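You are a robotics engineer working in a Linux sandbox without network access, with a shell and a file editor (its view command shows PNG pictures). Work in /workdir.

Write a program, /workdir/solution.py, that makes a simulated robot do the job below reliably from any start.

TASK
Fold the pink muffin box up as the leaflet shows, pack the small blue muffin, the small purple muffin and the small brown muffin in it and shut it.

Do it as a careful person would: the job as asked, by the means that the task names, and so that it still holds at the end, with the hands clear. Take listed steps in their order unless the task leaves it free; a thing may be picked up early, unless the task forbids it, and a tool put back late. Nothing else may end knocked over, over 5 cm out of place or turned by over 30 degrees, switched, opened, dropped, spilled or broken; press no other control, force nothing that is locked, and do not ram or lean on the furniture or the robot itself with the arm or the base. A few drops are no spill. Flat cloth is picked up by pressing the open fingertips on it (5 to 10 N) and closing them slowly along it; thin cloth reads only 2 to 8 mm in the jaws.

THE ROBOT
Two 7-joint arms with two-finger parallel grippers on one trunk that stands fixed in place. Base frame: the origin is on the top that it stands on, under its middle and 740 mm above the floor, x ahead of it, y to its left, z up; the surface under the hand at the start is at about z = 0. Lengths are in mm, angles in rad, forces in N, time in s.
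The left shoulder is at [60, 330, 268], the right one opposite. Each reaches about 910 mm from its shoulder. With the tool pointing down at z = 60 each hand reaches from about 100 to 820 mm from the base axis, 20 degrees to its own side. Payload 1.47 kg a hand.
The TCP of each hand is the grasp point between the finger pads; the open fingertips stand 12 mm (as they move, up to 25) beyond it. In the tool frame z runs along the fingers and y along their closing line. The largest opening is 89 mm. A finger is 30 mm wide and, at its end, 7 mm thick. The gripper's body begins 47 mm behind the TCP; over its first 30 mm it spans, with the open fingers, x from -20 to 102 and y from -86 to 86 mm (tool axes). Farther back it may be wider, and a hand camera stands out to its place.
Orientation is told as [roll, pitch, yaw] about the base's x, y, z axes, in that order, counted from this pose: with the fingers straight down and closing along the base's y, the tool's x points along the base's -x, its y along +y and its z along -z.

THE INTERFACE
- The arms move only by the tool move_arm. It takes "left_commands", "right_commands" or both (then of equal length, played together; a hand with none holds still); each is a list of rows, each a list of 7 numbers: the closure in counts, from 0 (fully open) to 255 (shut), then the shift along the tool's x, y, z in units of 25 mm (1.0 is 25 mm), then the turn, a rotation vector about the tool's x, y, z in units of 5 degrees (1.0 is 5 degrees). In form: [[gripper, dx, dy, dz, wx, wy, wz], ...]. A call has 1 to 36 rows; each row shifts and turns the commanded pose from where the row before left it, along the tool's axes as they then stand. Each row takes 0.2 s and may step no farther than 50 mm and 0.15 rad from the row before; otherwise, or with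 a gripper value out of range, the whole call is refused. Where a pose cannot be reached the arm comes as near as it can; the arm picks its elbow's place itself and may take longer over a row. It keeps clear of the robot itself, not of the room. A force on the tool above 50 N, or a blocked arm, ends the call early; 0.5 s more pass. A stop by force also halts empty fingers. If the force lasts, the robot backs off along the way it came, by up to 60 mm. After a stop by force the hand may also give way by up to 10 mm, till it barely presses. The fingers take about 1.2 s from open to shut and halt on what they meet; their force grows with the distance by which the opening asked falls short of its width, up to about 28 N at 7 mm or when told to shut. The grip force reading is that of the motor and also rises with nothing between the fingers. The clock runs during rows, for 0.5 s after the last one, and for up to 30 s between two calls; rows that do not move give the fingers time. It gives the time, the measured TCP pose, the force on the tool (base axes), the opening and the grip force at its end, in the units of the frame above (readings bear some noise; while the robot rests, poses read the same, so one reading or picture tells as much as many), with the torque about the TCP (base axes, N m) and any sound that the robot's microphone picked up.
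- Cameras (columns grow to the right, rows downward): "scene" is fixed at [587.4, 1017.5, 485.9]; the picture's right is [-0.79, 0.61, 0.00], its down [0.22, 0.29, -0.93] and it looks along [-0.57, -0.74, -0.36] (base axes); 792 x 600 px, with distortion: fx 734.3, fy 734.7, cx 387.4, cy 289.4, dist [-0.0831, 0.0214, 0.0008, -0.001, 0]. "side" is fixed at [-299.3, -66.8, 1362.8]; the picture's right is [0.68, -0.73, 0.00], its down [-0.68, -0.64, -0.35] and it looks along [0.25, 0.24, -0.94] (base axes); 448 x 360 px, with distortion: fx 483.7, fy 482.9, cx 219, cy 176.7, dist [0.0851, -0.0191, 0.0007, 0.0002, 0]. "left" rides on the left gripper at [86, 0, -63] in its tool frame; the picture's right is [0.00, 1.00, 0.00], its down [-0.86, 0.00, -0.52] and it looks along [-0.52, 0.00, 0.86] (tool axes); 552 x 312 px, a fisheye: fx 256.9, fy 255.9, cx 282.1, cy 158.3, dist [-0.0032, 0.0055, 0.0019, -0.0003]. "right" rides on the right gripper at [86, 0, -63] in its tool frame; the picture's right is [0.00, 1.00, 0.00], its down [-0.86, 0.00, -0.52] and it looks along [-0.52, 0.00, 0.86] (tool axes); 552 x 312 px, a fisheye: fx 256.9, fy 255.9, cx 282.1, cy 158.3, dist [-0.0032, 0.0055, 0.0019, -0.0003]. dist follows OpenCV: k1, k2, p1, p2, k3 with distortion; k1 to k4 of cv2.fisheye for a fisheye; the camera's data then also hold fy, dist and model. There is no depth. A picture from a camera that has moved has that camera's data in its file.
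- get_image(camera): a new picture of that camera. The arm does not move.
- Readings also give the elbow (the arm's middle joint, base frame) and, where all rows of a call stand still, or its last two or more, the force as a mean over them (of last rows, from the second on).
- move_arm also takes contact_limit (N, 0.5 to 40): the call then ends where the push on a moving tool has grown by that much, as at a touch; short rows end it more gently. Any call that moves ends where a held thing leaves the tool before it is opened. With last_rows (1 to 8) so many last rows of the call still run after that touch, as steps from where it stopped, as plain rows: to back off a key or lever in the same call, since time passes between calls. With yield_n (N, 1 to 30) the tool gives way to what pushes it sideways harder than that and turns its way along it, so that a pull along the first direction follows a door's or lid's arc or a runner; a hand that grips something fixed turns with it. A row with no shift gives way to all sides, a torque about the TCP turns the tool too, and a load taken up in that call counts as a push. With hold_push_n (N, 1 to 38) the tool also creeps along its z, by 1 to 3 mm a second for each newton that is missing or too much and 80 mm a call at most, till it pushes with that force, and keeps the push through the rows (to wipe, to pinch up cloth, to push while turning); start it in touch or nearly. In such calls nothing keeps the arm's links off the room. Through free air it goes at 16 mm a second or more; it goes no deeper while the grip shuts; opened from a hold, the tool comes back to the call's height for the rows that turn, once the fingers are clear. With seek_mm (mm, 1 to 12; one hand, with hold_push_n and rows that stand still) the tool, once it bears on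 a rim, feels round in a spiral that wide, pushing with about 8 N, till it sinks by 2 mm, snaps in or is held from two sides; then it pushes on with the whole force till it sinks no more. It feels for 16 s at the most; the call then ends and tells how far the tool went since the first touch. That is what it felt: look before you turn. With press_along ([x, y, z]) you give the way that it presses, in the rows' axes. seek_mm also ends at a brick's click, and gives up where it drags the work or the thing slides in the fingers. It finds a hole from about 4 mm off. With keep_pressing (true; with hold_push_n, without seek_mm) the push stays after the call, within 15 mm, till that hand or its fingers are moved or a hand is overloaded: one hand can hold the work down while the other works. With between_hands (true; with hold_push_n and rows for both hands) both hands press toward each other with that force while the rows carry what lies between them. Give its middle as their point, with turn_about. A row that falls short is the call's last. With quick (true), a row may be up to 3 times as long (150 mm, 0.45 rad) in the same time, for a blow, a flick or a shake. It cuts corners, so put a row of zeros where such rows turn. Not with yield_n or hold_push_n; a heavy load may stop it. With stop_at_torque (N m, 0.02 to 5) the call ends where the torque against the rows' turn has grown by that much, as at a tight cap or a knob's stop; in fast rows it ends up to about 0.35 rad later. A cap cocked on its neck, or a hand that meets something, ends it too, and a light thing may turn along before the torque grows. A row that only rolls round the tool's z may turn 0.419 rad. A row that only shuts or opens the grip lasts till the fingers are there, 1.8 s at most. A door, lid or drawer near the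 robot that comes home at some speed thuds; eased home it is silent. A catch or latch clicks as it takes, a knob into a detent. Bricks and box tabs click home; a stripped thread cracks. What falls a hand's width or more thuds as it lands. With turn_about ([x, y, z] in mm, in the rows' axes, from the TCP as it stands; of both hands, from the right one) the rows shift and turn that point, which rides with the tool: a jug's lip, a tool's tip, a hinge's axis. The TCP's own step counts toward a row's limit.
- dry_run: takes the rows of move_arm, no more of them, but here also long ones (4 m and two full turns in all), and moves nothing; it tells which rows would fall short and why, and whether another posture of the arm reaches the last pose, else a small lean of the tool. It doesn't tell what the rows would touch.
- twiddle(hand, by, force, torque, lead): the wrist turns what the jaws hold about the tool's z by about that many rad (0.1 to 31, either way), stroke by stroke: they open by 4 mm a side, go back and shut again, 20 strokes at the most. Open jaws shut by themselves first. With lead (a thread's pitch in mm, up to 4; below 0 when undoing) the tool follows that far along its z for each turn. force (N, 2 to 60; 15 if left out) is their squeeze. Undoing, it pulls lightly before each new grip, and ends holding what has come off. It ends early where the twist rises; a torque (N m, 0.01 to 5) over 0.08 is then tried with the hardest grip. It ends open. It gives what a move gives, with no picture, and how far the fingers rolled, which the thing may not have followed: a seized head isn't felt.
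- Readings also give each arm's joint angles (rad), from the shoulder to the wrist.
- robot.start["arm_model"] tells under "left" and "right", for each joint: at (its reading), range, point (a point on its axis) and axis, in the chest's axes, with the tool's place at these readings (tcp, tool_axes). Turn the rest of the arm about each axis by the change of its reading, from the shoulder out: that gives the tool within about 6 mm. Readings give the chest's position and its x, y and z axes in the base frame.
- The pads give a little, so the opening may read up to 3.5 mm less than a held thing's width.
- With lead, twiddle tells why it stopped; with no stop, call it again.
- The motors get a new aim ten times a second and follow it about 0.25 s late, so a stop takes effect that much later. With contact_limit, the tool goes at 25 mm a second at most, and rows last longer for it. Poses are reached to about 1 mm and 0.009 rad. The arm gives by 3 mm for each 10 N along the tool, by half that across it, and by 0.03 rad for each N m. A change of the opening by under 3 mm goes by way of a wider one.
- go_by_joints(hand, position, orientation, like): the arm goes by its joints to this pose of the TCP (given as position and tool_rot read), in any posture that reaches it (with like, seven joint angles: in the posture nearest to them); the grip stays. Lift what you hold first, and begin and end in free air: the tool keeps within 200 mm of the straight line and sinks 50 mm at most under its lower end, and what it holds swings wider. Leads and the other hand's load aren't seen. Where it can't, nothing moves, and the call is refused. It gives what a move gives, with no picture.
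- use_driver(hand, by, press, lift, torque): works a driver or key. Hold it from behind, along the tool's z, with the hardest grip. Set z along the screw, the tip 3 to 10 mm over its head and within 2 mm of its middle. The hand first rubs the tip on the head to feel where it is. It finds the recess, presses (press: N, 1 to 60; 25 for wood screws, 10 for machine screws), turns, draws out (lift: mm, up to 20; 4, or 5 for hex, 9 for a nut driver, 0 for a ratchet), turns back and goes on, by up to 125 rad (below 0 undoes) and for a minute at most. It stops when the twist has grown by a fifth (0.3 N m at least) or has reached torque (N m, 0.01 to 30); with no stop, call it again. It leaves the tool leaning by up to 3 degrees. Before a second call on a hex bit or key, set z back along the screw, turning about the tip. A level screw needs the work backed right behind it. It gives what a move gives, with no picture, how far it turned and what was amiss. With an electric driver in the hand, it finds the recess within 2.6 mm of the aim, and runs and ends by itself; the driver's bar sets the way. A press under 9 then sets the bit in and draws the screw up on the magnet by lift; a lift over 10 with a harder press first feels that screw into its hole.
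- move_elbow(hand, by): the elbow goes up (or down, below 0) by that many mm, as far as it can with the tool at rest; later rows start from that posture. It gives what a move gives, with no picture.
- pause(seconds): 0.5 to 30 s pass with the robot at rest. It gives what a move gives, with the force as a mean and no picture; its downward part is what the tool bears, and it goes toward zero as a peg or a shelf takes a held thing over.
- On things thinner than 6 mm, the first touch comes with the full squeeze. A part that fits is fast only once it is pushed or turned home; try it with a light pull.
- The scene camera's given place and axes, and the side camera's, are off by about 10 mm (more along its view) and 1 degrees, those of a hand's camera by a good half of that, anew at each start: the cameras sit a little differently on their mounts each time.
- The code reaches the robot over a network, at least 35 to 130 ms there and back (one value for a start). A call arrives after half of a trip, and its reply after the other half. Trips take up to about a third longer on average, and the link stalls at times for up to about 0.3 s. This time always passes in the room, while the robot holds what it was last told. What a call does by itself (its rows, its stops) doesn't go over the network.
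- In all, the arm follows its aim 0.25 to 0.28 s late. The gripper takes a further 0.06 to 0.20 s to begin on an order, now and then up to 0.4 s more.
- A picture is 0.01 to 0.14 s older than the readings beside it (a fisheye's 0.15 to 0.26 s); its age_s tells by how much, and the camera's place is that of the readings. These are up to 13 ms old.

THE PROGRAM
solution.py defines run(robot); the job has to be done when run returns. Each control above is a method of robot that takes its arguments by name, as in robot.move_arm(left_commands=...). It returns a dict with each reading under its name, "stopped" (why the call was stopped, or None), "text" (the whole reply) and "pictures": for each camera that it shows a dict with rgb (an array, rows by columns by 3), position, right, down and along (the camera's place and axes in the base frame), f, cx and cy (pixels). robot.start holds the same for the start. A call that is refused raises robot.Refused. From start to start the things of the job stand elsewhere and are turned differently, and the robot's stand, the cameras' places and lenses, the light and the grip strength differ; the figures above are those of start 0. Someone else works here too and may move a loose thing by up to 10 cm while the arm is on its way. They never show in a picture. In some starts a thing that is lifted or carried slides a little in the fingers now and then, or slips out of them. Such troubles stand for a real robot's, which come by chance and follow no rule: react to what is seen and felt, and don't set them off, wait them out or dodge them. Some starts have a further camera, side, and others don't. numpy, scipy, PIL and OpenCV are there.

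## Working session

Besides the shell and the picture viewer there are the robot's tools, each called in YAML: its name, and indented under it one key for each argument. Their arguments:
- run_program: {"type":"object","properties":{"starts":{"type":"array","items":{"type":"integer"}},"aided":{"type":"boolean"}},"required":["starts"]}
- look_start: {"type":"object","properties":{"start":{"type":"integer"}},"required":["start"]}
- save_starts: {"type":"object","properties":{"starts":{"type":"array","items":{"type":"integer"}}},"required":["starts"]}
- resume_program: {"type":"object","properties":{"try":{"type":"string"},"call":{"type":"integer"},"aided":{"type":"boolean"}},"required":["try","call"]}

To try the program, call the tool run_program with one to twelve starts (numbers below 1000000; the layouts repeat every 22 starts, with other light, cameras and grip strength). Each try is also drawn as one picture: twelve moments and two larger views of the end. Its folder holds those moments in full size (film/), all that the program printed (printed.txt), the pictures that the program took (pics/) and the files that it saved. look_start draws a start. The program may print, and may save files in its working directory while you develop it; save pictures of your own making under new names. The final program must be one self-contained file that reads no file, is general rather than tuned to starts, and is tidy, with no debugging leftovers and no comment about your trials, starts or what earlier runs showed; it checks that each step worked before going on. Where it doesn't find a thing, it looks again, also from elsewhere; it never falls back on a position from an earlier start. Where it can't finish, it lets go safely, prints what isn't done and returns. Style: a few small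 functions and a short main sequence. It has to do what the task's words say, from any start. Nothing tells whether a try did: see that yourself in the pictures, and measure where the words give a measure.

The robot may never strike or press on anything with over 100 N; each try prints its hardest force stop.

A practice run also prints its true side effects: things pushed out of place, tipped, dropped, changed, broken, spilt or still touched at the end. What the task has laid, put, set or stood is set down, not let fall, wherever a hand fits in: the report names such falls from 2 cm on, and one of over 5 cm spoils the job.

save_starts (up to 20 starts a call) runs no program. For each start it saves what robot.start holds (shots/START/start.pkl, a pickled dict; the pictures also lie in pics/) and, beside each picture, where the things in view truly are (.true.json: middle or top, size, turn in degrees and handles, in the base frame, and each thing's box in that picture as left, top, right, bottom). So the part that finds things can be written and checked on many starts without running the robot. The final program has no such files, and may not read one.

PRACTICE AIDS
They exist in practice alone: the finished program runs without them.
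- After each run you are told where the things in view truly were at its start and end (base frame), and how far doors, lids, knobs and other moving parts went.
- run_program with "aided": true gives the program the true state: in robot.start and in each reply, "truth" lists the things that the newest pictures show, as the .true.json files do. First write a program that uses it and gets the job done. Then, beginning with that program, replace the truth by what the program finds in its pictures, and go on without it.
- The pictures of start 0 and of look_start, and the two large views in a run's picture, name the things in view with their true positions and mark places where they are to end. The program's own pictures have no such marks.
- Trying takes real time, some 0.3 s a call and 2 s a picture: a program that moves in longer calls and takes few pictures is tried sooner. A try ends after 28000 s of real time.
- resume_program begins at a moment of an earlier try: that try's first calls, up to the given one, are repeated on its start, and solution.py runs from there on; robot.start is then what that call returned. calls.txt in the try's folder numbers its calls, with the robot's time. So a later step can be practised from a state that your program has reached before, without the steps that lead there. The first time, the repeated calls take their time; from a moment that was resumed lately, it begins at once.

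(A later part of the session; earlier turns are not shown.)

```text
truly, parts that move: pink muffin box left back ear turns from 90 (shut) to 0 (open) degrees: 0 at the start, -71.6 to 169.6 on the way, 89.5 at the end; pink muffin box left side turns from 90 (shut) to 0 (open) degrees: -0 at the start, -0 to 159.1 on the way, 89.6 at the end; pink muffin box left lid wing turns from 90 (shut) to 0 (open) degrees: 0 at the start, 0 to 172 on the way, 95 at the end; pink muffin box left front ear turns from 90 (shut) to 0 (open) degrees: -0 at the start, -71.6 to 171.5 on the way, 89.6 at the end; pink muffin box back wall turns from 90 (shut) to 0 (open) degrees: -0 at the start, -0.8 to 90.5 on the way, 87.6 at the end; pink muffin box lid turns from 90 (shut) to 0 (open) degrees: 0 at the start, -0.7 to 93.9 on the way, 93.8 at the end; pink muffin box inner wall turns from 90 (shut) to 0 (open) degrees: 0 at the start, 0 to 154.8 on the way, 93.8 at the end; pink muffin box wall top turns from 90 (shut) to 0 (open) degrees: -0 at the start, -0.7 to 88.8 on the way, 85.4 at the end
The box is folded, packed and shut.

start 3011: the program ran to its end; ended at 905 s after 478 calls; force stops 0; side effects: none; picture: runs/062_start3011/film.png
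truly, at the start (base frame, mm): pink muffin box middle [150.0, 98.0, 2.0], turned 177.0 degrees; small blue muffin middle [252.0, 609.0, 21.0], turned -54.0 degrees; pink muffin box inside top [150.0, 96.0, 3.0], turned 177.0 degrees; small purple muffin middle [185.0, 550.0, 21.0], turned 16.0 degrees; small brown muffin middle [110.0, 505.0, 21.0], turned 86.0 degrees; box leaflet middle [418.0, 137.0, 133.0], turned -85.0 degrees; long platter middle [183.0, 553.0, 6.0], turned 126.0 degrees; folded blue t-shirt middle [292.0, 871.0, 31.0], turned -89.0 degrees; folded navy t-shirt middle [295.0, 875.0, 10.0], turned -91.0 degrees; pink muffin box left back ear middle [246.0, -14.0, 2.0], turned to 0.0 degrees (shut 90.0, open 0.0); pink muffin box left side middle [252.0, 92.0, 2.0], turned to -0.0 degrees (shut 90.0, open 0.0); pink muffin box left lid wing middle [230.0, -119.0, 2.0], turned to 0.0 degrees (shut 90.0, open 0.0); pink muffin box left front ear middle [258.0, 200.0, 2.0], turned to -0.0 degrees (shut 90.0, open 0.0)
truly, at the end (base frame, mm): pink muffin box middle [215.0, 194.0, 2.0], turned 179.0 degrees; pink muffin box inside top [215.0, 192.0, 3.0], turned 179.0 degrees; small purple muffin middle [184.0, 218.0, 20.0], turned -45.0 degrees; small brown muffin middle [243.0, 216.0, 20.0], turned 11.0 degrees; box leaflet middle [426.0, 143.0, 133.0], turned -86.0 degrees; pink muffin box lid middle [215.0, 186.0, 50.0], turned to 94.0 degrees (shut 90.0, open 0.0); pink muffin box left back ear middle [262.0, 115.0, 27.0], turned to 89.5 degrees (shut 90.0, open 0.0); pink muffin box back wall middle [215.0, 111.0, 27.0], turned to 87.6 degrees (shut 90.0, open 0.0); pink muffin box left lid wing middle [286.0, 189.0, 31.0], turned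 to 93.8 degrees (shut 90.0, open 0.0); pink muffin box left side middle [292.0, 193.0, 27.0], turned to 90.2 degrees (shut 90.0, open 0.0); pink muffin box right back ear middle [167.0, 116.0, 27.0], turned to 89.5 degrees (shut 90.0, open 0.0); pink muffin box wall top middle [216.0, 272.0, 53.0], turned to 86.2 degrees (shut 90.0, open 0.0); pink muffin box right lid wing middle [144.0, 190.0, 31.0], turned to 93.0 degrees (shut 90.0, open 0.0); pink muffin box right side middle [139.0, 194.0, 27.0], turned to 90.2 degrees (shut 90.0, open 0.0); pink muffin box left front ear middle [263.0, 271.0, 27.0], turned to 89.6 degrees (shut 90.0, open 0.0); pink muffin box lid flap middle [216.0, 264.0, 27.0], turned to 85.8 degrees (shut 90.0, open 0.0)
truly, parts that move: pink muffin box left back ear turns from 90 (shut) to 0 (open) degrees: 0 at the start, -76.1 to 172 on the way, 89.5 at the end; pink muffin box left side turns from 90 (shut) to 0 (open) degrees: -0 at the start, -0 to 160.4 on the way, 90.2 at the end; pink muffin box left lid wing turns from 90 (shut) to 0 (open) degrees: 0 at the start, 0 to 171.4 on the way, 93.8 at the end; pink muffin box left front ear turns from 90 (shut) to 0 (open) degrees: -0 at the start, -76.2 to 172 on the way, 89.6 at the end; pink muffin box inner wall turns from 90 (shut) to 0 (open) degrees: 0 at the start, 0 to 154.8 on the way, 93 at the end; pink muffin box wall top turns from 90 (shut) to 0 (open) degrees: -0 at the start, -0.3 to 89.7 on the way, 86.2 at the end; pink muffin box back wall turns from 90 (shut) to 0 (open) degrees: -0 at the start, -0.9 to 90.5 on the way, 87.6 at the end; pink muffin box lid turns from 90 (shut) to 0 (open) degrees: 0 at the start, -0.7 to 94 on the way, 94 at the end
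The box is folded, packed and shut.

start 3014: the program ran to its end; ended at 855 s after 473 calls; force stops 0; side effects: none; picture: runs/062_start3014/film.png
truly, at the start (base frame, mm): pink muffin box middle [194.0, 155.0, 2.0], turned 176.0 degrees; small blue muffin middle [206.0, 473.0, 21.0], turned -111.0 degrees; pink muffin box inside top [194.0, 153.0, 3.0], turned 176.0 degrees; small purple muffin middle [121.0, 497.0, 21.0], turned -41.0 degrees; small brown muffin middle [42.0, 537.0, 21.0], turned 29.0 degrees; box leaflet middle [417.0, 121.0, 133.0], turned -92.0 degrees; pink muffin box left back ear middle [289.0, 41.0, 2.0], turned to 0.0 degrees (shut 90.0, open 0.0); pink muffin box left side middle [296.0, 148.0, 2.0], turned to -0.0 degrees (shut 90.0, open 0.0); pink muffin box left lid wing middle [271.0, -64.0, 2.0], turned to 0.0 degrees (shut 90.0, open 0.0); pink muffin box back wall middle [187.0, 48.0, 2.0], turned to -0.0 degrees (shut 90.0, open 0.0); pink muffin box lid middle [180.0, -54.0, 2.0], turned to 0.0 degrees (shut 90.0, open 0.0); folded blue t-shirt middle [292.0, 871.0, 31.0], turned -89.0 degrees; pink muffin box left front ear middle [303.0, 255.0, 2.0], turned to -0.0 degrees (shut 90.0, open 0.0); long platter middle [123.0, 501.0, 6.0], turned 69.0 degrees; folded navy t-shirt middle [295.0, 875.0, 10.0], turned -91.0 degrees; pink muffin box lid flap middle [174.0, -151.0, 2.0], turned to 0.0 degrees (shut 90.0, open 0.0)
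truly, at the end (base frame, mm): pink muffin box middle [227.0, 198.0, 2.0], turned -180.0 degrees; pink muffin box inside top [227.0, 197.0, 3.0], turned -180.0 degrees; small purple muffin middle [256.0, 223.0, 20.0], turned -112.0 degrees; small brown muffin middle [227.0, 172.0, 20.0], turned -156.0 degrees; box leaflet middle [424.0, 126.0, 133.0], turned -91.0 degrees; pink muffin box lid middle [227.0, 191.0, 50.0], turned to 93.9 degrees (shut 90.0, open 0.0); pink muffin box left back ear middle [275.0, 120.0, 27.0], turned to 89.5 degrees (shut 90.0, open 0.0); pink muffin box back wall middle [227.0, 116.0, 27.0], turned to 87.6 degrees (shut 90.0, open 0.0); pink muffin box left lid wing middle [299.0, 194.0, 31.0], turned to 89.9 degrees (shut 90.0, open 0.0); pink muffin box left side middle [304.0, 198.0, 27.0], turned to 89.9 degrees (shut 90.0, open 0.0); pink muffin box right back ear middle [179.0, 120.0, 27.0], turned to 89.5 degrees (shut 90.0, open 0.0); pink muffin box wall top middle [227.0, 277.0, 53.0], turned to 86.8 degrees (shut 90.0, open 0.0); pink muffin box right lid wing middle [155.0, 194.0, 31.0], turned to 89.9 degrees (shut 90.0, open 0.0); pink muffin box right side middle [150.0, 198.0, 27.0], turned to 89.5 degrees (shut 90.0, open 0.0); pink muffin box left front ear middle [274.0, 277.0, 27.0], turned to 89.6 degrees (shut 90.0, open 0.0); pink muffin box lid flap middle [227.0, 268.0, 28.0], turned to 85.9 degrees (shut 90.0, open 0.0)
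truly, parts that move: pink muffin box left back ear turns from 90 (shut) to 0 (open) degrees: 0 at the start, -74 to 170.4 on the way, 89.5 at the end; pink muffin box left side turns from 90 (shut) to 0 (open) degrees: -0 at the start, -0 to 159.8 on the way, 89.9 at the end; pink muffin box left lid wing turns from 90 (shut) to 0 (open) degrees: 0 at the start, 0 to 168.1 on the way, 89.9 at the end; pink muffin box back wall turns from 90 (shut) to 0 (open) degrees: -0 at the start, -1 to 90.5 on the way, 87.6 at the end; pink muffin box lid turns from 90 (shut) to 0 (open) degrees: 0 at the start, -0.6 to 93.9 on the way, 93.9 at the end; pink muffin box left front ear turns from 90 (shut) to 0 (open) degrees: -0 at the start, -74.1 to 169.7 on the way, 89.6 at the end; pink muffin box lid flap turns from 90 (shut) to 0 (open) degrees: 0 at the start, 0 to 130.9 on the way, 85.9 at the end; pink muffin box inner wall turns from 90 (shut) to 0 (open) degrees: 0 at the start, 0 to 154.8 on the way, 92.4 at the end
The box is folded, packed and shut.

start 3015: the program ran to its end; ended at 882 s after 470 calls; force stops 0; side effects: none; picture: runs/062_start3015/film.png
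truly, at the start (base frame, mm): pink muffin box middle [126.0, 154.0, 2.0], turned 166.0 degrees; small blue muffin middle [213.0, 589.0, 21.0], turned 33.0 degrees; pink muffin box inside top [126.0, 153.0, 3.0], turned 166.0 degrees; small purple muffin middle [268.0, 519.0, 21.0], turned 103.0 degrees; small brown muffin middle [309.0, 441.0, 21.0], turned 173.0 degrees; box leaflet middle [396.0, 110.0, 133.0], turned -89.0 degrees; folded blue t-shirt middle [292.0, 871.0, 31.0], turned -89.0 degrees; folded navy t-shirt middle [295.0, 875.0, 10.0], turned -91.0 degrees; pink muffin box left side middle [225.0, 130.0, 2.0], turned to -0.0 degrees (shut 90.0, open 0.0); pink muffin box left back ear middle [199.0, 26.0, 2.0], turned to 0.0 degrees (shut 90.0, open 0.0); long platter middle [264.0, 517.0, 6.0], turned -147.0 degrees
truly, at the end (base frame, mm): pink muffin box middle [203.0, 195.0, 2.0], turned 180.0 degrees; pink muffin box inside top [203.0, 193.0, 3.0], turned 180.0 degrees; small purple muffin middle [170.0, 218.0, 20.0], turned 60.0 degrees; small brown muffin middle [231.0, 219.0, 20.0], turned 148.0 degrees; box leaflet middle [403.0, 106.0, 133.0], turned -88.0 degrees; pink muffin box left back ear middle [250.0, 116.0, 27.0], turned to 89.5 degrees (shut 90.0, open 0.0); pink muffin box lid middle [203.0, 187.0, 51.0], turned to 93.6 degrees (shut 90.0, open 0.0); pink muffin box back wall middle [202.0, 112.0, 27.0], turned to 87.6 degrees (shut 90.0, open 0.0); pink muffin box left lid wing middle [274.0, 190.0, 31.0], turned to 92.6 degrees (shut 90.0, open 0.0); pink muffin box left side middle [279.0, 194.0, 27.0], turned to 90.1 degrees (shut 90.0, open 0.0); pink muffin box right back ear middle [154.0, 116.0, 27.0], turned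 to 89.4 degrees (shut 90.0, open 0.0); pink muffin box wall top middle [203.0, 273.0, 53.0], turned to 85.1 degrees (shut 90.0, open 0.0); pink muffin box right lid wing middle [132.0, 191.0, 31.0], turned to 93.4 degrees (shut 90.0, open 0.0); pink muffin box right side middle [126.0, 195.0, 27.0], turned to 89.5 degrees (shut 90.0, open 0.0); pink muffin box left front ear middle [250.0, 273.0, 27.0], turned to 89.6 degrees (shut 90.0, open 0.0); pink muffin box lid flap middle [203.0, 265.0, 28.0], turned to 86.1 degrees (shut 90.0, open 0.0)
truly, parts that move: pink muffin box left side turns from 90 (shut) to 0 (open) degrees: -0 at the start, -0 to 159.8 on the way, 90.1 at the end; pink muffin box left back ear turns from 90 (shut) to 0 (open) degrees: 0 at the start, -73.8 to 169.3 on the way, 89.5 at the end; pink muffin box inner wall turns from 90 (shut) to 0 (open) degrees: 0 at the start, 0 to 154.8 on the way, 94 at the end; pink muffin box wall top turns from 90 (shut) to 0 (open) degrees: -0 at the start, -0.6 to 88.6 on the way, 85.1 at the end; pink muffin box front wall turns from 90 (shut) to 0 (open) degrees: -0 at the start, -0.2 to 90.6 on the way, 89.5 at the end; pink muffin box left front ear turns from 90 (shut) to 0 (open) degrees: -0 at the start, -73.8 to 168.7 on the way, 89.6 at the end; pink muffin box right front ear turns from 90 (shut) to 0 (open) degrees: -0 at the start, -76.4 to 169 on the way, 89.6 at the end; pink muffin box left lid wing turns from 90 (shut) to 0 (open) degrees: 0 at the start, 0 to 171.3 on the way, 92.6 at the end
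The box is folded, packed and shut.

start 3017: the program ran to its end; ended at 481 s after 257 calls; force stops 3, the hardest at 50 N; side effects: none; picture: runs/062_start3017/film.png
truly, at the start (base frame, mm): pink muffin box middle [74.0, -149.0, 2.0], turned 174.0 degrees; small blue muffin middle [98.0, 196.0, 21.0], turned 83.0 degrees; pink muffin box inside top [74.0, -151.0, 3.0], turned 174.0 degrees; small purple muffin middle [186.0, 193.0, 21.0], turned 153.0 degrees; small brown muffin middle [273.0, 174.0, 21.0], turned -137.0 degrees; box leaflet middle [336.0, -176.0, 133.0], turned -89.0 degrees; pink muffin box left side middle [176.0, -159.0, 2.0], turned to -0.0 degrees (shut 90.0, open 0.0); pink muffin box left front ear middle [187.0, -53.0, 2.0], turned to -0.0 degrees (shut 90.0, open 0.0); long platter middle [186.0, 189.0, 6.0], turned -97.0 degrees; pink muffin box left back ear middle [165.0, -266.0, 2.0], turned to 0.0 degrees (shut 90.0, open 0.0)
truly, at the end (base frame, mm): pink muffin box middle [420.0, -29.0, 3.0], turned 172.0 degrees; small blue muffin middle [98.0, 196.0, 21.0], turned 83.0 degrees; pink muffin box inside top [420.0, -30.0, 5.0], turned 172.0 degrees; small purple muffin middle [186.0, 193.0, 21.0], turned 153.0 degrees; small brown muffin middle [273.0, 174.0, 21.0], turned -137.0 degrees; pink muffin box lid flap middle [380.0, -333.0, 2.0], turned to 0.5 degrees (shut 90.0, open 0.0); pink muffin box left side middle [497.0, -38.0, 29.0], turned to 89.1 degrees (shut 90.0, open 0.0); box leaflet middle [604.0, -176.0, 133.0], turned -90.0 degrees; pink muffin box left lid wing middle [483.0, -251.0, 2.0], turned to 0.1 degrees (shut 90.0, open 0.0); pink muffin box left back ear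 middle [497.0, -142.0, 31.0], turned to -29.6 degrees (shut 90.0, open 0.0); pink muffin box lid middle [393.0, -236.0, 2.0], turned to 1.7 degrees (shut 90.0, open 0.0); pink muffin box left front ear middle [517.0, 67.0, 26.0], turned to -12.2 degrees (shut 90.0, open 0.0); pink muffin box right side middle [343.0, -18.0, 29.0], turned to 86.2 degrees (shut 90.0, open 0.0); pink muffin box back wall middle [406.0, -135.0, 4.0], turned to -3.3 degrees (shut 90.0, open 0.0); pink muffin box right back ear middle [342.0, -122.0, 32.0], turned to 27.4 degrees (shut 90.0, open 0.0); pink muffin box right lid wing middle [302.0, -227.0, 2.0], turned to 0.4 degrees (shut 90.0, open 0.0)
truly, parts that move: pink muffin box left side turns from 90 (shut) to 0 (open) degrees: -0 at the start, -0 to 159.7 on the way, 89.1 at the end; pink muffin box left front ear turns from 90 (shut) to 0 (open) degrees: -0 at the start, -73.5 to 1.3 on the way, -12.2 at the end; pink muffin box left back ear turns from 90 (shut) to 0 (open) degrees: 0 at the start, -73.5 to 0.1 on the way, -29.6 at the end; pink muffin box front wall turns from 90 (shut) to 0 (open) degrees: -0 at the start, -0.1 to 2.8 on the way, 1.2 at the end; pink muffin box wall top turns from 90 (shut) to 0 (open) degrees: -0 at the start, -0.3 to 0.5 on the way, -0.3 at the end; pink muffin box back wall turns from 90 (shut) to 0 (open) degrees: -0 at the start, -12.6 to 0.1 on the way, -3.3 at the end; pink muffin box inner wall turns from 90 (shut) to 0 (open) degrees: 0 at the start, 0 to 0.4 on the way, 0.4 at the end; pink muffin box left lid wing turns from 90 (shut) to 0 (open) degrees: 0 at the start, -0.5 to 0.3 on the way, 0.1 at the end
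Again: the right hand was stopped in row 17 (left hand): the force on the tool passed its limit at 50 N (the readings are from after the stop); the commanded pose is now the measured one
Again: the right hand was stopped in row 19 (right hand): the force on the tool passed its limit at 50 N (the readings are from after the stop); the commanded pose is now the measured one
Again: the right hand was stopped in row 18 (right hand): the force on the tool passed its limit at 50 N (the readings are from after the stop); the commanded pose is now the measured one
Stopped: these creases do not stay folded: far front ear, far back ear, near front ear, near back ear. Not done: fold ears, fold front, fold lid flaps, raise back wall, pack muffins, shut lid, push box back, put leaflet back, leave box shut

start 3018: the program ran to its end; ended at 887 s after 484 calls; force stops 0; side effects: none; picture: runs/062_start3018/film.png
truly, at the start (base frame, mm): pink muffin box middle [162.0, 118.0, 2.0], turned -168.0 degrees; small blue muffin middle [235.0, 593.0, 21.0], turned -51.0 degrees; pink muffin box inside top [163.0, 116.0, 3.0], turned -168.0 degrees; small purple muffin middle [172.0, 531.0, 21.0], turned 19.0 degrees; small brown muffin middle [98.0, 481.0, 21.0], turned 89.0 degrees; box leaflet middle [425.0, 66.0, 133.0], turned -89.0 degrees; pink muffin box left lid wing middle [297.0, -71.0, 2.0], turned to 0.0 degrees (shut 90.0, open 0.0); pink muffin box left back ear middle [285.0, 35.0, 2.0], turned to 0.0 degrees (shut 90.0, open 0.0); long platter middle [169.0, 534.0, 6.0], turned 129.0 degrees; folded blue t-shirt middle [292.0, 871.0, 31.0], turned -89.0 degrees; folded navy t-shirt middle [295.0, 875.0, 10.0], turned -91.0 degrees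; pink muffin box left side middle [262.0, 139.0, 2.0], turned to -0.0 degrees (shut 90.0, open 0.0); pink muffin box lid middle [207.0, -87.0, 2.0], turned to 0.0 degrees (shut 90.0, open 0.0); pink muffin box back wall middle [185.0, 13.0, 2.0], turned to -0.0 degrees (shut 90.0, open 0.0); pink muffin box lid flap middle [227.0, -182.0, 2.0], turned to 0.0 degrees (shut 90.0, open 0.0)
truly, at the end (base frame, mm): pink muffin box middle [231.0, 208.0, 2.0], turned 178.0 degrees; small blue muffin middle [231.0, 175.0, 20.0], turned 162.0 degrees; pink muffin box inside top [231.0, 206.0, 3.0], turned 178.0 degrees; box leaflet middle [427.0, 74.0, 133.0], turned -90.0 degrees; pink muffin box left back ear middle [277.0, 128.0, 27.0], turned to 89.5 degrees (shut 90.0, open 0.0); pink muffin box back wall middle [229.0, 126.0, 27.0], turned to 87.6 degrees (shut 90.0, open 0.0); pink muffin box lid middle [231.0, 201.0, 50.0], turned to 94.2 degrees (shut 90.0, open 0.0); pink muffin box right back ear middle [181.0, 131.0, 27.0], turned to 89.5 degrees (shut 90.0, open 0.0); pink muffin box left lid wing middle [302.0, 201.0, 30.0], turned to 93.1 degrees (shut 90.0, open 0.0); pink muffin box left side middle [308.0, 206.0, 27.0], turned to 89.7 degrees (shut 90.0, open 0.0); pink muffin box right lid wing middle [160.0, 206.0, 30.0], turned to 92.8 degrees (shut 90.0, open 0.0); pink muffin box right side middle [155.0, 211.0, 27.0], turned to 89.6 degrees (shut 90.0, open 0.0); pink muffin box wall top middle [234.0, 287.0, 53.0], turned to 86.4 degrees (shut 90.0, open 0.0); pink muffin box left front ear middle [281.0, 285.0, 27.0], turned to 89.6 degrees (shut 90.0, open 0.0); pink muffin box lid flap middle [234.0, 278.0, 27.0], turned to 85.5 degrees (shut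 90.0, open 0.0); pink muffin box inner wall middle [234.0, 283.0, 28.0], turned to 92.8 degrees (shut 90.0, open 0.0)
truly, parts that move: pink muffin box left lid wing turns from 90 (shut) to 0 (open) degrees: 0 at the start, 0 to 170.8 on the way, 93.1 at the end; pink muffin box left back ear turns from 90 (shut) to 0 (open) degrees: 0 at the start, -73.7 to 169.6 on the way, 89.5 at the end; pink muffin box left side turns from 90 (shut) to 0 (open) degrees: -0 at the start, -0 to 159.7 on the way, 89.7 at the end; pink muffin box lid turns from 90 (shut) to 0 (open) degrees: 0 at the start, -0.8 to 94.3 on the way, 94.2 at the end; pink muffin box back wall turns from 90 (shut) to 0 (open) degrees: -0 at the start, -0.8 to 90.5 on the way, 87.6 at the end; pink muffin box lid flap turns from 90 (shut) to 0 (open) degrees: 0 at the start, 0 to 132 on the way, 85.5 at the end; pink muffin box inner wall turns from 90 (shut) to 0 (open) degrees: 0 at the start, 0 to 154.8 on the way, 92.8 at the end; pink muffin box left front ear turns from 90 (shut) to 0 (open) degrees: -0 at the start, -73.7 to 171.3 on the way, 89.6 at the end
The box is folded, packed and shut.

start 3020: the program ran to its end; ended at 921 s after 479 calls; force stops 0; side effects: none; picture: runs/062_start3020/film.png
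truly, at the start (base frame, mm): pink muffin box middle [152.0, 137.0, 2.0], turned -164.0 degrees; small blue muffin middle [105.0, 538.0, 21.0], turned 73.0 degrees; pink muffin box inside top [152.0, 136.0, 3.0], turned -164.0 degrees; small purple muffin middle [191.0, 520.0, 21.0], turned 143.0 degrees; small brown muffin middle [273.0, 487.0, 21.0], turned -147.0 degrees; box leaflet middle [423.0, 119.0, 133.0], turned -77.0 degrees; pink muffin box left lid wing middle [297.0, -42.0, 2.0], turned to 0.0 degrees (shut 90.0, open 0.0); pink muffin box left back ear middle [279.0, 62.0, 2.0], turned to 0.0 degrees (shut 90.0, open 0.0); pink muffin box left side middle [250.0, 165.0, 2.0], turned to -0.0 degrees (shut 90.0, open 0.0); folded blue t-shirt middle [292.0, 871.0, 31.0], turned -89.0 degrees; pink muffin box lid middle [208.0, -64.0, 2.0], turned to 0.0 degrees (shut 90.0, open 0.0); pink muffin box back wall middle [181.0, 34.0, 2.0], turned to -0.0 degrees (shut 90.0, open 0.0); long platter middle [190.0, 516.0, 6.0], turned -107.0 degrees; pink muffin box lid flap middle [235.0, -158.0, 2.0], turned to 0.0 degrees (shut 90.0, open 0.0); folded navy t-shirt middle [295.0, 875.0, 10.0], turned -91.0 degrees
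truly, at the end (base frame, mm): pink muffin box middle [186.0, 188.0, 2.0], turned 179.0 degrees; small blue muffin middle [219.0, 210.0, 20.0], turned -7.0 degrees; pink muffin box inside top [186.0, 186.0, 3.0], turned 179.0 degrees; small purple muffin middle [154.0, 212.0, 20.0], turned 85.0 degrees; small brown muffin middle [184.0, 156.0, 20.0], turned 86.0 degrees; box leaflet middle [425.0, 124.0, 133.0], turned -78.0 degrees; pink muffin box left back ear middle [232.0, 108.0, 27.0], turned to 89.5 degrees (shut 90.0, open 0.0); pink muffin box lid middle [186.0, 181.0, 51.0], turned to 93.7 degrees (shut 90.0, open 0.0); pink muffin box left lid wing middle [257.0, 182.0, 31.0], turned to 92.9 degrees (shut 90.0, open 0.0); pink muffin box back wall middle [184.0, 105.0, 27.0], turned to 87.6 degrees (shut 90.0, open 0.0); pink muffin box left side middle [262.0, 186.0, 27.0], turned to 90.0 degrees (shut 90.0, open 0.0); pink muffin box right back ear middle [136.0, 111.0, 27.0], turned to 89.6 degrees (shut 90.0, open 0.0); pink muffin box wall top middle [188.0, 267.0, 53.0], turned to 86.1 degrees (shut 90.0, open 0.0); pink muffin box left front ear middle [235.0, 265.0, 27.0], turned to 89.6 degrees (shut 90.0, open 0.0); pink muffin box right lid wing middle [115.0, 186.0, 31.0], turned to 94.2 degrees (shut 90.0, open 0.0); pink muffin box lid flap middle [187.0, 258.0, 28.0], turned to 86.0 degrees (shut 90.0, open 0.0)
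truly, parts that move: pink muffin box left lid wing turns from 90 (shut) to 0 (open) degrees: 0 at the start, 0 to 171.7 on the way, 92.9 at the end; pink muffin box left back ear turns from 90 (shut) to 0 (open) degrees: 0 at the start, -75.5 to 169.1 on the way, 89.5 at the end; pink muffin box left side turns from 90 (shut) to 0 (open) degrees: -0 at the start, -0 to 160.3 on the way, 90 at the end; pink muffin box lid turns from 90 (shut) to 0 (open) degrees: 0 at the start, -0.6 to 93.7 on the way, 93.7 at the end; pink muffin box back wall turns from 90 (shut) to 0 (open) degrees: -0 at the start, -0.8 to 90.5 on the way, 87.6 at the end; pink muffin box lid flap turns from 90 (shut) to 0 (open) degrees: 0 at the start, 0 to 129.7 on the way, 86 at the end; pink muffin box left front ear turns from 90 (shut) to 0 (open) degrees: -0 at the start, -75.6 to 170 on the way, 89.6 at the end; pink muffin box inner wall turns from 90 (shut) to 0 (open) degrees: 0 at the start, 0 to 154.8 on the way, 93.1 at the end
The box is folded, packed and shut.
```

```bash
cd /workdir; md5sum solution.py; ls runs | tail -15; ls runs/062_start3017 runs/062_start3017/film runs/062_start3017/pics; cat runs/062_start3017/printed.txt; cat runs/062_start3017/calls.txt | cut -c1-220
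```

```text
1c77847767663ac914665950d1855846  solution.py
061_start2215
061_start2216
061_start2217
062_start20
062_start21
062_start3003
062_start3005
062_start3007
062_start3010
062_start3011
062_start3014
062_start3015
062_start3017
062_start3018
062_start3020
runs/062_start3017:
calls.txt
film
film.png
pics
printed.txt
solution.py

runs/062_start3017/film:
00_0s.png
01_29s.png
02_53s.png
03_78s.png
04_101s.png
05_131s.png
06_156s.png
07_196s.png
08_246s.png
09_307s.png
10_386s.png
11_481s.png

runs/062_start3017/pics:
000_left.json
000_left.png
000_right.json
000_right.png
000_scene.json
000_scene.png
000_side.json
000_side.png
006_left.json
006_left.png
010_right.json
010_right.png
022_left.json
022_left.png
025_left.json
025_left.png
038_left.json
038_left.png
057_left.json
057_left.png
075_left.json
075_left.png
084_left.json
084_left.png
093_left.json
093_left.png
099_left.json
099_left.png
101_left.json
101_left.png
104_left.json
104_left.png
143_left.json
143_left.png
154_left.json
154_left.png
200_left.json
200_left.png
237_left.json
237_left.png
255_left.json
255_left.png
276_left.json
276_left.png
297_left.json
297_left.png
Again: the right hand was stopped in row 17 (left hand): the force on the tool passed its limit at 50 N (the readings are from after the stop); the commanded pose is now the measured one
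Again: the right hand was stopped in row 19 (right hand): the force on the tool passed its limit at 50 N (the readings are from after the stop); the commanded pose is now the measured one
Again: the right hand was stopped in row 18 (right hand): the force on the tool passed its limit at 50 N (the readings are from after the stop); the commanded pose is now the measured one
Stopped: these creases do not stay folded: far front ear, far back ear, near front ear, near back ear. Not done: fold ears, fold front, fold lid flaps, raise back wall, pack muffins, shut lid, push box back, put leaflet back, leave box shut
1 1.2 s move_arm
2 2.2 s move_arm
3 7.6 s move_arm
4 9.2 s go_by_joints
5 9.3 s get_image
6 11.4 s move_arm
7 12.7 s go_by_joints
8 12.8 s get_image
9 17.3 s move_arm
10 22.7 s move_arm
11 25.7 s move_arm
12 29.4 s move_arm
13 32.1 s move_arm
14 33.6 s move_arm
15 34.9 s move_arm
16 36.5 s go_by_joints
17 36.5 s get_image
18 41.6 s move_arm
19 41.7 s get_image
20 44.7 s move_arm
21 46.4 s move_arm
22 47.1 s move_arm
23 50.7 s move_arm
24 51.4 s move_arm
25 53.4 s move_arm
26 54.2 s move_arm
27 54.9 s move_arm
28 56.1 s move_arm
29 57.6 s move_arm
30 57.7 s get_image
31 61.1 s move_arm
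32 62.9 s move_arm
33 63.7 s move_arm
34 67.2 s move_arm
35 67.9 s move_arm
36 69.3 s move_arm
37 70.0 s move_arm
38 71.4 s move_arm
39 72.2 s move_arm
40 73.4 s move_arm
41 74.2 s move_arm
42 75.8 s move_arm
43 77.0 s move_arm
44 78.3 s move_arm
45 78.4 s get_image
46 81.8 s move_arm
47 83.5 s move_arm
48 84.3 s move_arm
49 87.8 s move_arm
50 88.6 s move_arm
51 89.7 s move_arm
52 90.4 s move_arm
53 91.6 s move_arm
54 92.4 s move_arm
55 93.6 s move_arm
56 94.3 s move_arm
57 95.7 s move_arm
58 96.7 s move_arm
59 98.1 s move_arm
60 98.1 s get_image
61 101.3 s move_arm
62 103.0 s move_arm
63 103.8 s move_arm
64 107.5 s move_arm
65 108.5 s move_arm
66 109.8 s move_arm
67 109.9 s get_image
68 116.4 s move_arm
69 118.4 s move_arm
70 119.2 s move_arm
71 121.9 s move_arm
72 123.4 s move_arm
73 126.5 s move_arm
74 126.6 s get_image
75 129.2 s go_by_joints
76 131.4 s move_arm
77 133.2 s move_arm
78 134.2 s go_by_joints
79 134.3 s get_image
80 137.5 s move_arm
81 137.6 s get_image
82 139.6 s move_arm
83 139.6 s get_image
84 145.2 s move_arm
85 146.4 s move_arm
86 148.2 s move_arm
87 150.0 s move_arm
88 151.7 s move_arm
89 154.1 s move_arm
90 155.5 s move_arm
91 156.4 s move_arm
92 157.4 s move_arm
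93 159.7 s move_arm
94 160.9 s move_arm
95 164.3 s move_arm
96 166.2 s move_arm
97 168.9 s move_arm
98 169.9 s move_arm
99 172.9 s move_arm
100 174.2 s move_arm
101 175.4 s move_arm
102 177.4 s move_arm
103 181.6 s move_arm
104 184.5 s move_arm
105 185.5 s move_arm
106 186.7 s move_arm
107 187.7 s move_arm
108 190.2 s move_arm
109 191.2 s move_arm
110 192.8 s move_arm
111 194.7 s move_arm
112 195.9 s move_arm
113 198.2 s move_arm
114 203.6 s move_arm
115 204.5 s go_by_joints
116 204.6 s get_image
117 209.5 s move_arm
118 210.7 s move_arm
119 212.4 s move_arm
120 215.7 s move_arm
121 217.5 s move_arm
122 218.9 s move_arm
123 220.6 s move_arm
124 222.9 s move_arm
125 223.0 s get_image
126 225.0 s move_arm
127 227.0 s move_arm
128 229.0 s move_arm
129 230.8 s move_arm
130 232.6 s move_arm
131 235.0 s move_arm
132 236.7 s move_arm
133 237.6 s move_arm
134 238.6 s move_arm
135 241.2 s move_arm
136 242.4 s move_arm
137 245.8 s move_arm
138 247.7 s move_arm
139 248.7 s move_arm
140 249.7 s move_arm
141 253.0 s move_arm
142 254.1 s move_arm
143 257.5 s move_arm
144 259.7 s move_arm
145 263.3 s move_arm
146 264.3 s move_arm
147 267.2 s move_arm
148 268.6 s move_arm
149 269.8 s move_arm
150 271.8 s move_arm
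151 275.9 s move_arm
152 279.7 s move_arm
153 280.7 s move_arm
154 281.7 s move_arm
155 282.6 s move_arm
156 285.2 s move_arm
157 286.2 s move_arm
158 287.8 s move_arm
159 288.9 s move_arm
160 290.1 s move_arm
161 291.2 s go_by_joints
162 292.5 s move_arm
163 294.8 s move_arm
164 296.9 s go_by_joints
165 299.1 s move_arm
166 299.1 s get_image
167 303.9 s move_arm
168 305.2 s move_arm
169 307.2 s move_arm
170 308.6 s move_arm
171 309.9 s move_arm
172 311.5 s move_arm
173 313.1 s move_arm
174 319.3 s move_arm
175 321.8 s move_arm
176 322.8 s move_arm
177 324.7 s move_arm
178 330.7 s move_arm
179 333.3 s move_arm
180 334.4 s move_arm
181 336.0 s move_arm
182 339.2 s move_arm
183 340.6 s move_arm
184 342.3 s move_arm
185 343.5 s move_arm
186 344.8 s move_arm
187 346.0 s move_arm
188 347.2 s move_arm
189 353.4 s move_arm
190 355.9 s move_arm
191 357.2 s move_arm
192 359.2 s move_arm
193 365.9 s move_arm
194 368.7 s move_arm
195 369.8 s move_arm
196 371.5 s move_arm
197 373.2 s move_arm
198 375.2 s move_arm
199 375.2 s get_image
200 378.2 s move_arm
201 379.6 s move_arm
202 381.5 s move_arm
203 382.6 s move_arm
204 384.0 s move_arm
205 386.4 s move_arm
206 388.0 s move_arm
207 391.9 s move_arm
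208 394.3 s move_arm
209 396.1 s move_arm
210 397.6 s move_arm
211 399.4 s move_arm
212 400.6 s move_arm
213 402.1 s move_arm
214 403.8 s move_arm
215 405.9 s move_arm
216 406.0 s get_image
217 409.6 s move_arm
218 410.9 s move_arm
219 413.2 s move_arm
220 414.5 s move_arm
221 415.9 s move_arm
222 417.5 s move_arm
223 419.2 s move_arm
224 423.5 s move_arm
225 425.9 s move_arm
226 427.5 s move_arm
227 429.1 s move_arm
228 431.0 s move_arm
229 432.3 s move_arm
230 433.5 s go_by_joints
231 435.0 s move_arm
232 437.5 s move_arm
233 439.6 s go_by_joints
234 441.8 s move_arm
235 441.9 s get_image
236 445.6 s move_arm
237 447.0 s move_arm
238 448.6 s move_arm
239 449.8 s move_arm
240 451.2 s move_arm
241 452.9 s move_arm
242 454.6 s move_arm
243 458.8 s move_arm
244 460.9 s move_arm
245 462.5 s move_arm
246 464.1 s move_arm
247 465.8 s move_arm
248 467.1 s move_arm
249 468.6 s go_by_joints
250 470.1 s move_arm
251 472.4 s move_arm
252 474.1 s go_by_joints
253 476.2 s move_arm
254 477.4 s go_by_joints
255 477.5 s get_image
256 480.3 s move_arm
257 481.3 s move_arm
```

```bash
cd /workdir; cat sol/d_main.py
```

```text
# ----------------------------------------------------------------- the job

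EARS = {f"{side} {end} ear": 91 for side in SIDES for end in ("front", "back")}
FRONT = {"front wall": 89, "wall top": 89, "inner wall": 91, "far side": 90, "near side": 90}
FRONT_HALFWAY = [{"inner wall": 90}, {"front wall": 35, "inner wall": 90},
                 {"front wall": 60, "wall top": 30, "inner wall": 100}]
SPRUNG = {"back wall": 50, "lid": 50}
SHUT = {"back wall": 88, "lid": 93, "flap": 86}
GRASPS = ((0, 82), (0, 67), (-90, 67), (-45, 67), (45, 67))


class Job:
    """The hands, and what they have seen and done so far."""

    def __init__(self, robot):
        self.left, self.right = Hand(robot, "left"), Hand(robot, "right")
        self.folded, self.muffins = dict.fromkeys(CREASES, 0), {}
        self.box = self.blank_home = self.work = self.leaflet_home = None

    def attempt(self, action, *arguments):
        """Whether the action ran to its end; if not, the hands get clear."""
        try:
            action(*arguments)
            return True
        except Trouble as trouble:
            print("Again:", trouble)
            self.right.let_go()
            self.left.let_go()
            return False

    # ---- looking

    def survey_muffins(self, *first):
        """Look from above for the muffins whose places are not known."""
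        for x, y, yaw in (*first, (240, 540, 180), (400, 430, 180), (150, 640, 250), (300, 620, 150)):
            if len(self.muffins) < 3:
                self.left.rise(290)
                self.left.swing_to(BASE.pose(x, y, 290, yaw))
                self.muffins = {**find_muffins(self.left.look()), **self.muffins}
        if len(self.muffins) < 3:
            raise Trouble("not all muffins are to be seen")

    def park_right(self):
        right = self.right
        right.straighten()
        if right.aim[0] < 330:
            right.fly(BASE.pose(340, right.aim[1] - 50, 120, right.aim[3]))
        y = np.interp(self.work.origin[1], (-135, -10), (-435, -252))
        right.fly(BASE.pose(430, y, 105, np.clip(right.aim[3], -200, -135)))
        right.straighten()

    def look(self, *outcomes, v=-40, lengthwise=False):
        """Find the box as it was or with one of the outcomes. Only a view along it shows how sides and wings stand."""
        x, y, _ = self.box.point(0, v)
        over, along = BASE.pose(max(x + 85, 235), max(y, -170), 215, 180), self.box.pose(0, v - 10, 215, 270)
        poses = [along, shifted(along, 85 * UP)] if lengthwise else [over, along, shifted(over, 85 * UP)]
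        guesses = [np.r_[self.box.state[:3], list({**self.folded, **outcome}.values())] for outcome in ({}, *outcomes)]
        self.park_right()
        fits = []
        for pose in poses:
            self.left.fly(pose)
            view = self.left.look()
            state, share = fit_box([view], guesses)
            fits.append((share, state, view))
            if share > 0.85:
                break
        share, state, view = max(fits, key=lambda fit: fit[0])
        if share < 0.55:
            raise Trouble("the box cannot be made out")
        self.box = Box(state)
        return view

    # ---- steps

    def find_things(self):
        self.right.rise(290)
        self.survey_muffins()
        self.work = Frame(335, np.clip(min(y for _, y in self.muffins.values()) - 420, -135, -10))
        for y in (self.right.aim[1], 100, -150):
            self.right.move(BASE.pose(280, y, 290, 0, (25, 0)), rest=2)
            view = self.right.look()
            self.leaflet_home = find_leaflet(view, [(x, y, 0) for x in (230, 330) for y in (-240, -80, 80, 240)])
            self.box = self.blank_home = find_blank(view)
            if self.leaflet_home and self.box:
                return
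        raise Trouble("the blank or the leaflet is not to be seen")

    def hand_for(self, y):
        """The hand whose base lies farther from this place; the other one gets out of its way."""
        if y > -50:
            self.left.swing_to(BASE.pose(70, 720, 290, 270))
            self.left.straighten()
            return self.right
        self.right.fly(BASE.pose(400, -540, 290, -45))
        self.left.swing_to(BASE.pose(320, 100, 290, 0))
        return self.left

    def move_leaflet_away(self):
        leaflet = self.leaflet_home
        hand = self.hand_for(leaflet.origin[1])
        for _ in range(3):
            if self.attempt(push_leaflet, hand, leaflet):
                leaflet = Frame(505, leaflet.origin[1])
            leaflet = see_leaflet(hand, leaflet)
            if nearest_x(leaflet) > 475:
                return hand
        raise Trouble("the leaflet does not make room")

    def make_room(self):
        """Push the leaflet away and draw the blank out to where both hands reach it."""
        hand = self.move_leaflet_away()
        place = self.box.origin[:2]
        for _ in range(10):
            self.box = see_blank(hand, *place)
            if np.linalg.norm(self.work.origin - self.box.origin) < 20:
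                break
            self.attempt(drag_blank, hand, self.box, self.work)
            place = hand.pose[:2] - (20, 0)
        else:
            raise Trouble("the blank does not slide")
        if hand is self.right:
            hand.fly(BASE.pose(400, -150, 130, -20))
            self.park_right()
            self.left.swing_to(BASE.pose(420, 100, 215, 180))

    def calibrate_camera(self):
        self.park_right()
        for _ in range(3):
            views = []
            for u, v, yaw in ((0, 130, 270), (-10, -45, 90), (85, -60, 180)):
                self.left.fly(self.box.pose(u, v, 215, yaw))
                views.append(self.left.look())
            self.box = find_blank(views[-1]) or self.box
            numbers, share = calibrate(views, self.box.state[:3])
            self.box = Box(np.r_[numbers[:3], FLAT])
            if share > 0.85:
                return
        raise Trouble("the pictures of the blank do not agree")

    def fold(self, action, result, *arguments, slack=18, misses=(), **view):
        """Repeat the action until the creases are seen to stand at the angles of the result."""
        for _ in range(4):
            if not self.attempt(action, self.left, self.right, self.box, *arguments):
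                self.left.fly(shifted(self.left.aim, [0, 130, 60]))
            self.look(result, *misses, **view)
            if all(self.box.angles[crease] > angle - slack for crease, angle in result.items()):
                self.folded.update(result)
                return
        raise Trouble("these creases do not stay folded: " + ", ".join(result))

    def carry(self, x, y, v=-40):
        goal = Frame(x, y)
        for _ in range(4):
            if np.linalg.norm(goal.origin - self.box.origin) < 12 and abs(self.box.yaw) < 4:
                return
            if self.attempt(carry, self.left, self.box, goal):
                self.box = Box(np.r_[x, y, 0, self.box.state[3:]])
            self.look(v=v)
        raise Trouble("the box does not follow the hand")

    def fold_sides(self):
        for name in SIDES:
            result = {name + " side": 86, name + " front ear": -36, name + " back ear": -36}
            self.fold(fold_side, result, name, v=60, lengthwise=True)
            if name == "far":
                self.carry(*self.work.origin[:2])

    def fold_ears(self):
        self.fold(fold_ears, EARS, v=-20, slack=30)

    def fold_front(self):
        self.fold(fold_front, FRONT, slack=12, misses=FRONT_HALFWAY, v=0)

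    def fold_lid_flaps(self):
        y = min(228, min(y for _, y in self.muffins.values()) - 155)
        self.carry(335, y, v=-120)
        self.fold(fold_wing, {"far wing": 90}, "far", slack=7, v=-185, lengthwise=True)
        self.carry(np.clip(200 + np.sqrt(max(235 ** 2 - (y + 120) ** 2, 0)), 335, 405), y, v=-120)
        self.fold(fold_wing, {"near wing": 90}, "near", slack=7, v=-185, lengthwise=True)
        self.fold(fold_flap, {"flap": 70}, v=-120, slack=15)

    def raise_back_wall(self):
        self.fold(raise_back_wall, {"back wall": 35}, v=40, slack=12)

    def muffins_inside(self):
        """Look at the box and for the muffins. Returns the spots of those that are in it."""
        self.muffins.update(find_muffins(self.look(v=40)))
        self.survey_muffins((*self.box.point(0, 60)[:2], 270))
        spots = {colour: self.box.local(np.r_[place, 0])[:2] for colour, place in self.muffins.items()}
        return {colour: spot for colour, spot in spots.items() if abs(spot).max() < 70}

    def pack_muffins(self):
        """Go on until each muffin has been set down in the box and is seen there."""
        def rank(colour):
            return colour not in inside, misses[colour], np.linalg.norm(self.muffins[colour] - SHOULDERS["left"][:2])

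        misses, packed = dict.fromkeys(self.muffins, 0), set()
        for _ in range(15):
            inside = self.muffins_inside()
            packed = {colour for colour in inside if colour in packed or misses[colour] >= len(GRASPS)}
            if len(packed) == 3:
                return
            colour = min(set(self.muffins) - packed, key=rank)
            inside.pop(colour, None)
            twist, opening = GRASPS[misses[colour] % len(GRASPS)]
            if (self.attempt(pick_muffin, self.left, colour, self.muffins.pop(colour), twist, opening)
                    and self.attempt(set_muffin, self.left, self.box, free_spots(inside.values()))):
                packed.add(colour)
            else:
                misses[colour] += 1
        raise Trouble("a muffin does not get into the box")

    def shut_lid(self):
        for _ in range(4):
            felt_shut = self.attempt(shut_lid, self.left, self.right, self.box)
            self.look(SHUT, SPRUNG, v=0)
            if felt_shut and self.box.angles["lid"] > 75:
                self.folded.update(SHUT)
                return
        raise Trouble("the lid does not stay shut")

    def push_box_back(self):
        """Clear the place where the leaflet stood."""
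        x = nearest_x(self.leaflet_home) - 18
        for _ in range(3):
            if self.attempt(push_box, self.left, self.box, x, self.blank_home.origin[1]):
                self.box = Box(np.r_[self.left.pose[:2] - (109, 0), self.box.state[2:]])
            self.look(SPRUNG, v=0)
            if self.box.origin[0] + 76 < x + 25:
                return
        raise Trouble("the box does not slide back")

    def put_leaflet_back(self):
        home = self.leaflet_home
        hand = self.left if home.origin[1] > -50 else self.right
        if hand is self.right:
            self.left.fly(BASE.pose(330, 330, 300, 180))
        leaflet = Frame(505, home.origin[1])
        for _ in range(4):
            leaflet = see_leaflet(hand, leaflet)
            if np.linalg.norm(leaflet.point(96, 0) - home.point(96, 0)) < 30 and abs(leaflet.yaw - home.yaw) < 20:
                return
            if self.attempt(pull_leaflet, hand, leaflet, home):
                leaflet = home
        raise Trouble("the leaflet does not come back to its place")

    def leave_box_shut(self):
        if self.box.angles["lid"] < 75:
            raise Trouble("the lid has come open again")


def run(robot):
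    job = Job(robot)
    steps = [job.find_things, job.make_room, job.calibrate_camera,
             job.fold_sides, job.fold_ears, job.fold_front, job.fold_lid_flaps, job.raise_back_wall,
             job.pack_muffins, job.shut_lid, job.push_box_back, job.put_leaflet_back, job.leave_box_shut]
    try:
        while steps:
            steps[0]()
            steps.pop(0)
        print("The box is folded, packed and shut.")
    except Exception as trouble:
        print(f"Stopped: {trouble}. Not done:", ", ".join(step.__name__.replace("_", " ") for step in steps))
        for hand in (job.right, job.left):
            with suppress(Trouble, robot.Refused):
                hand.let_go()
```

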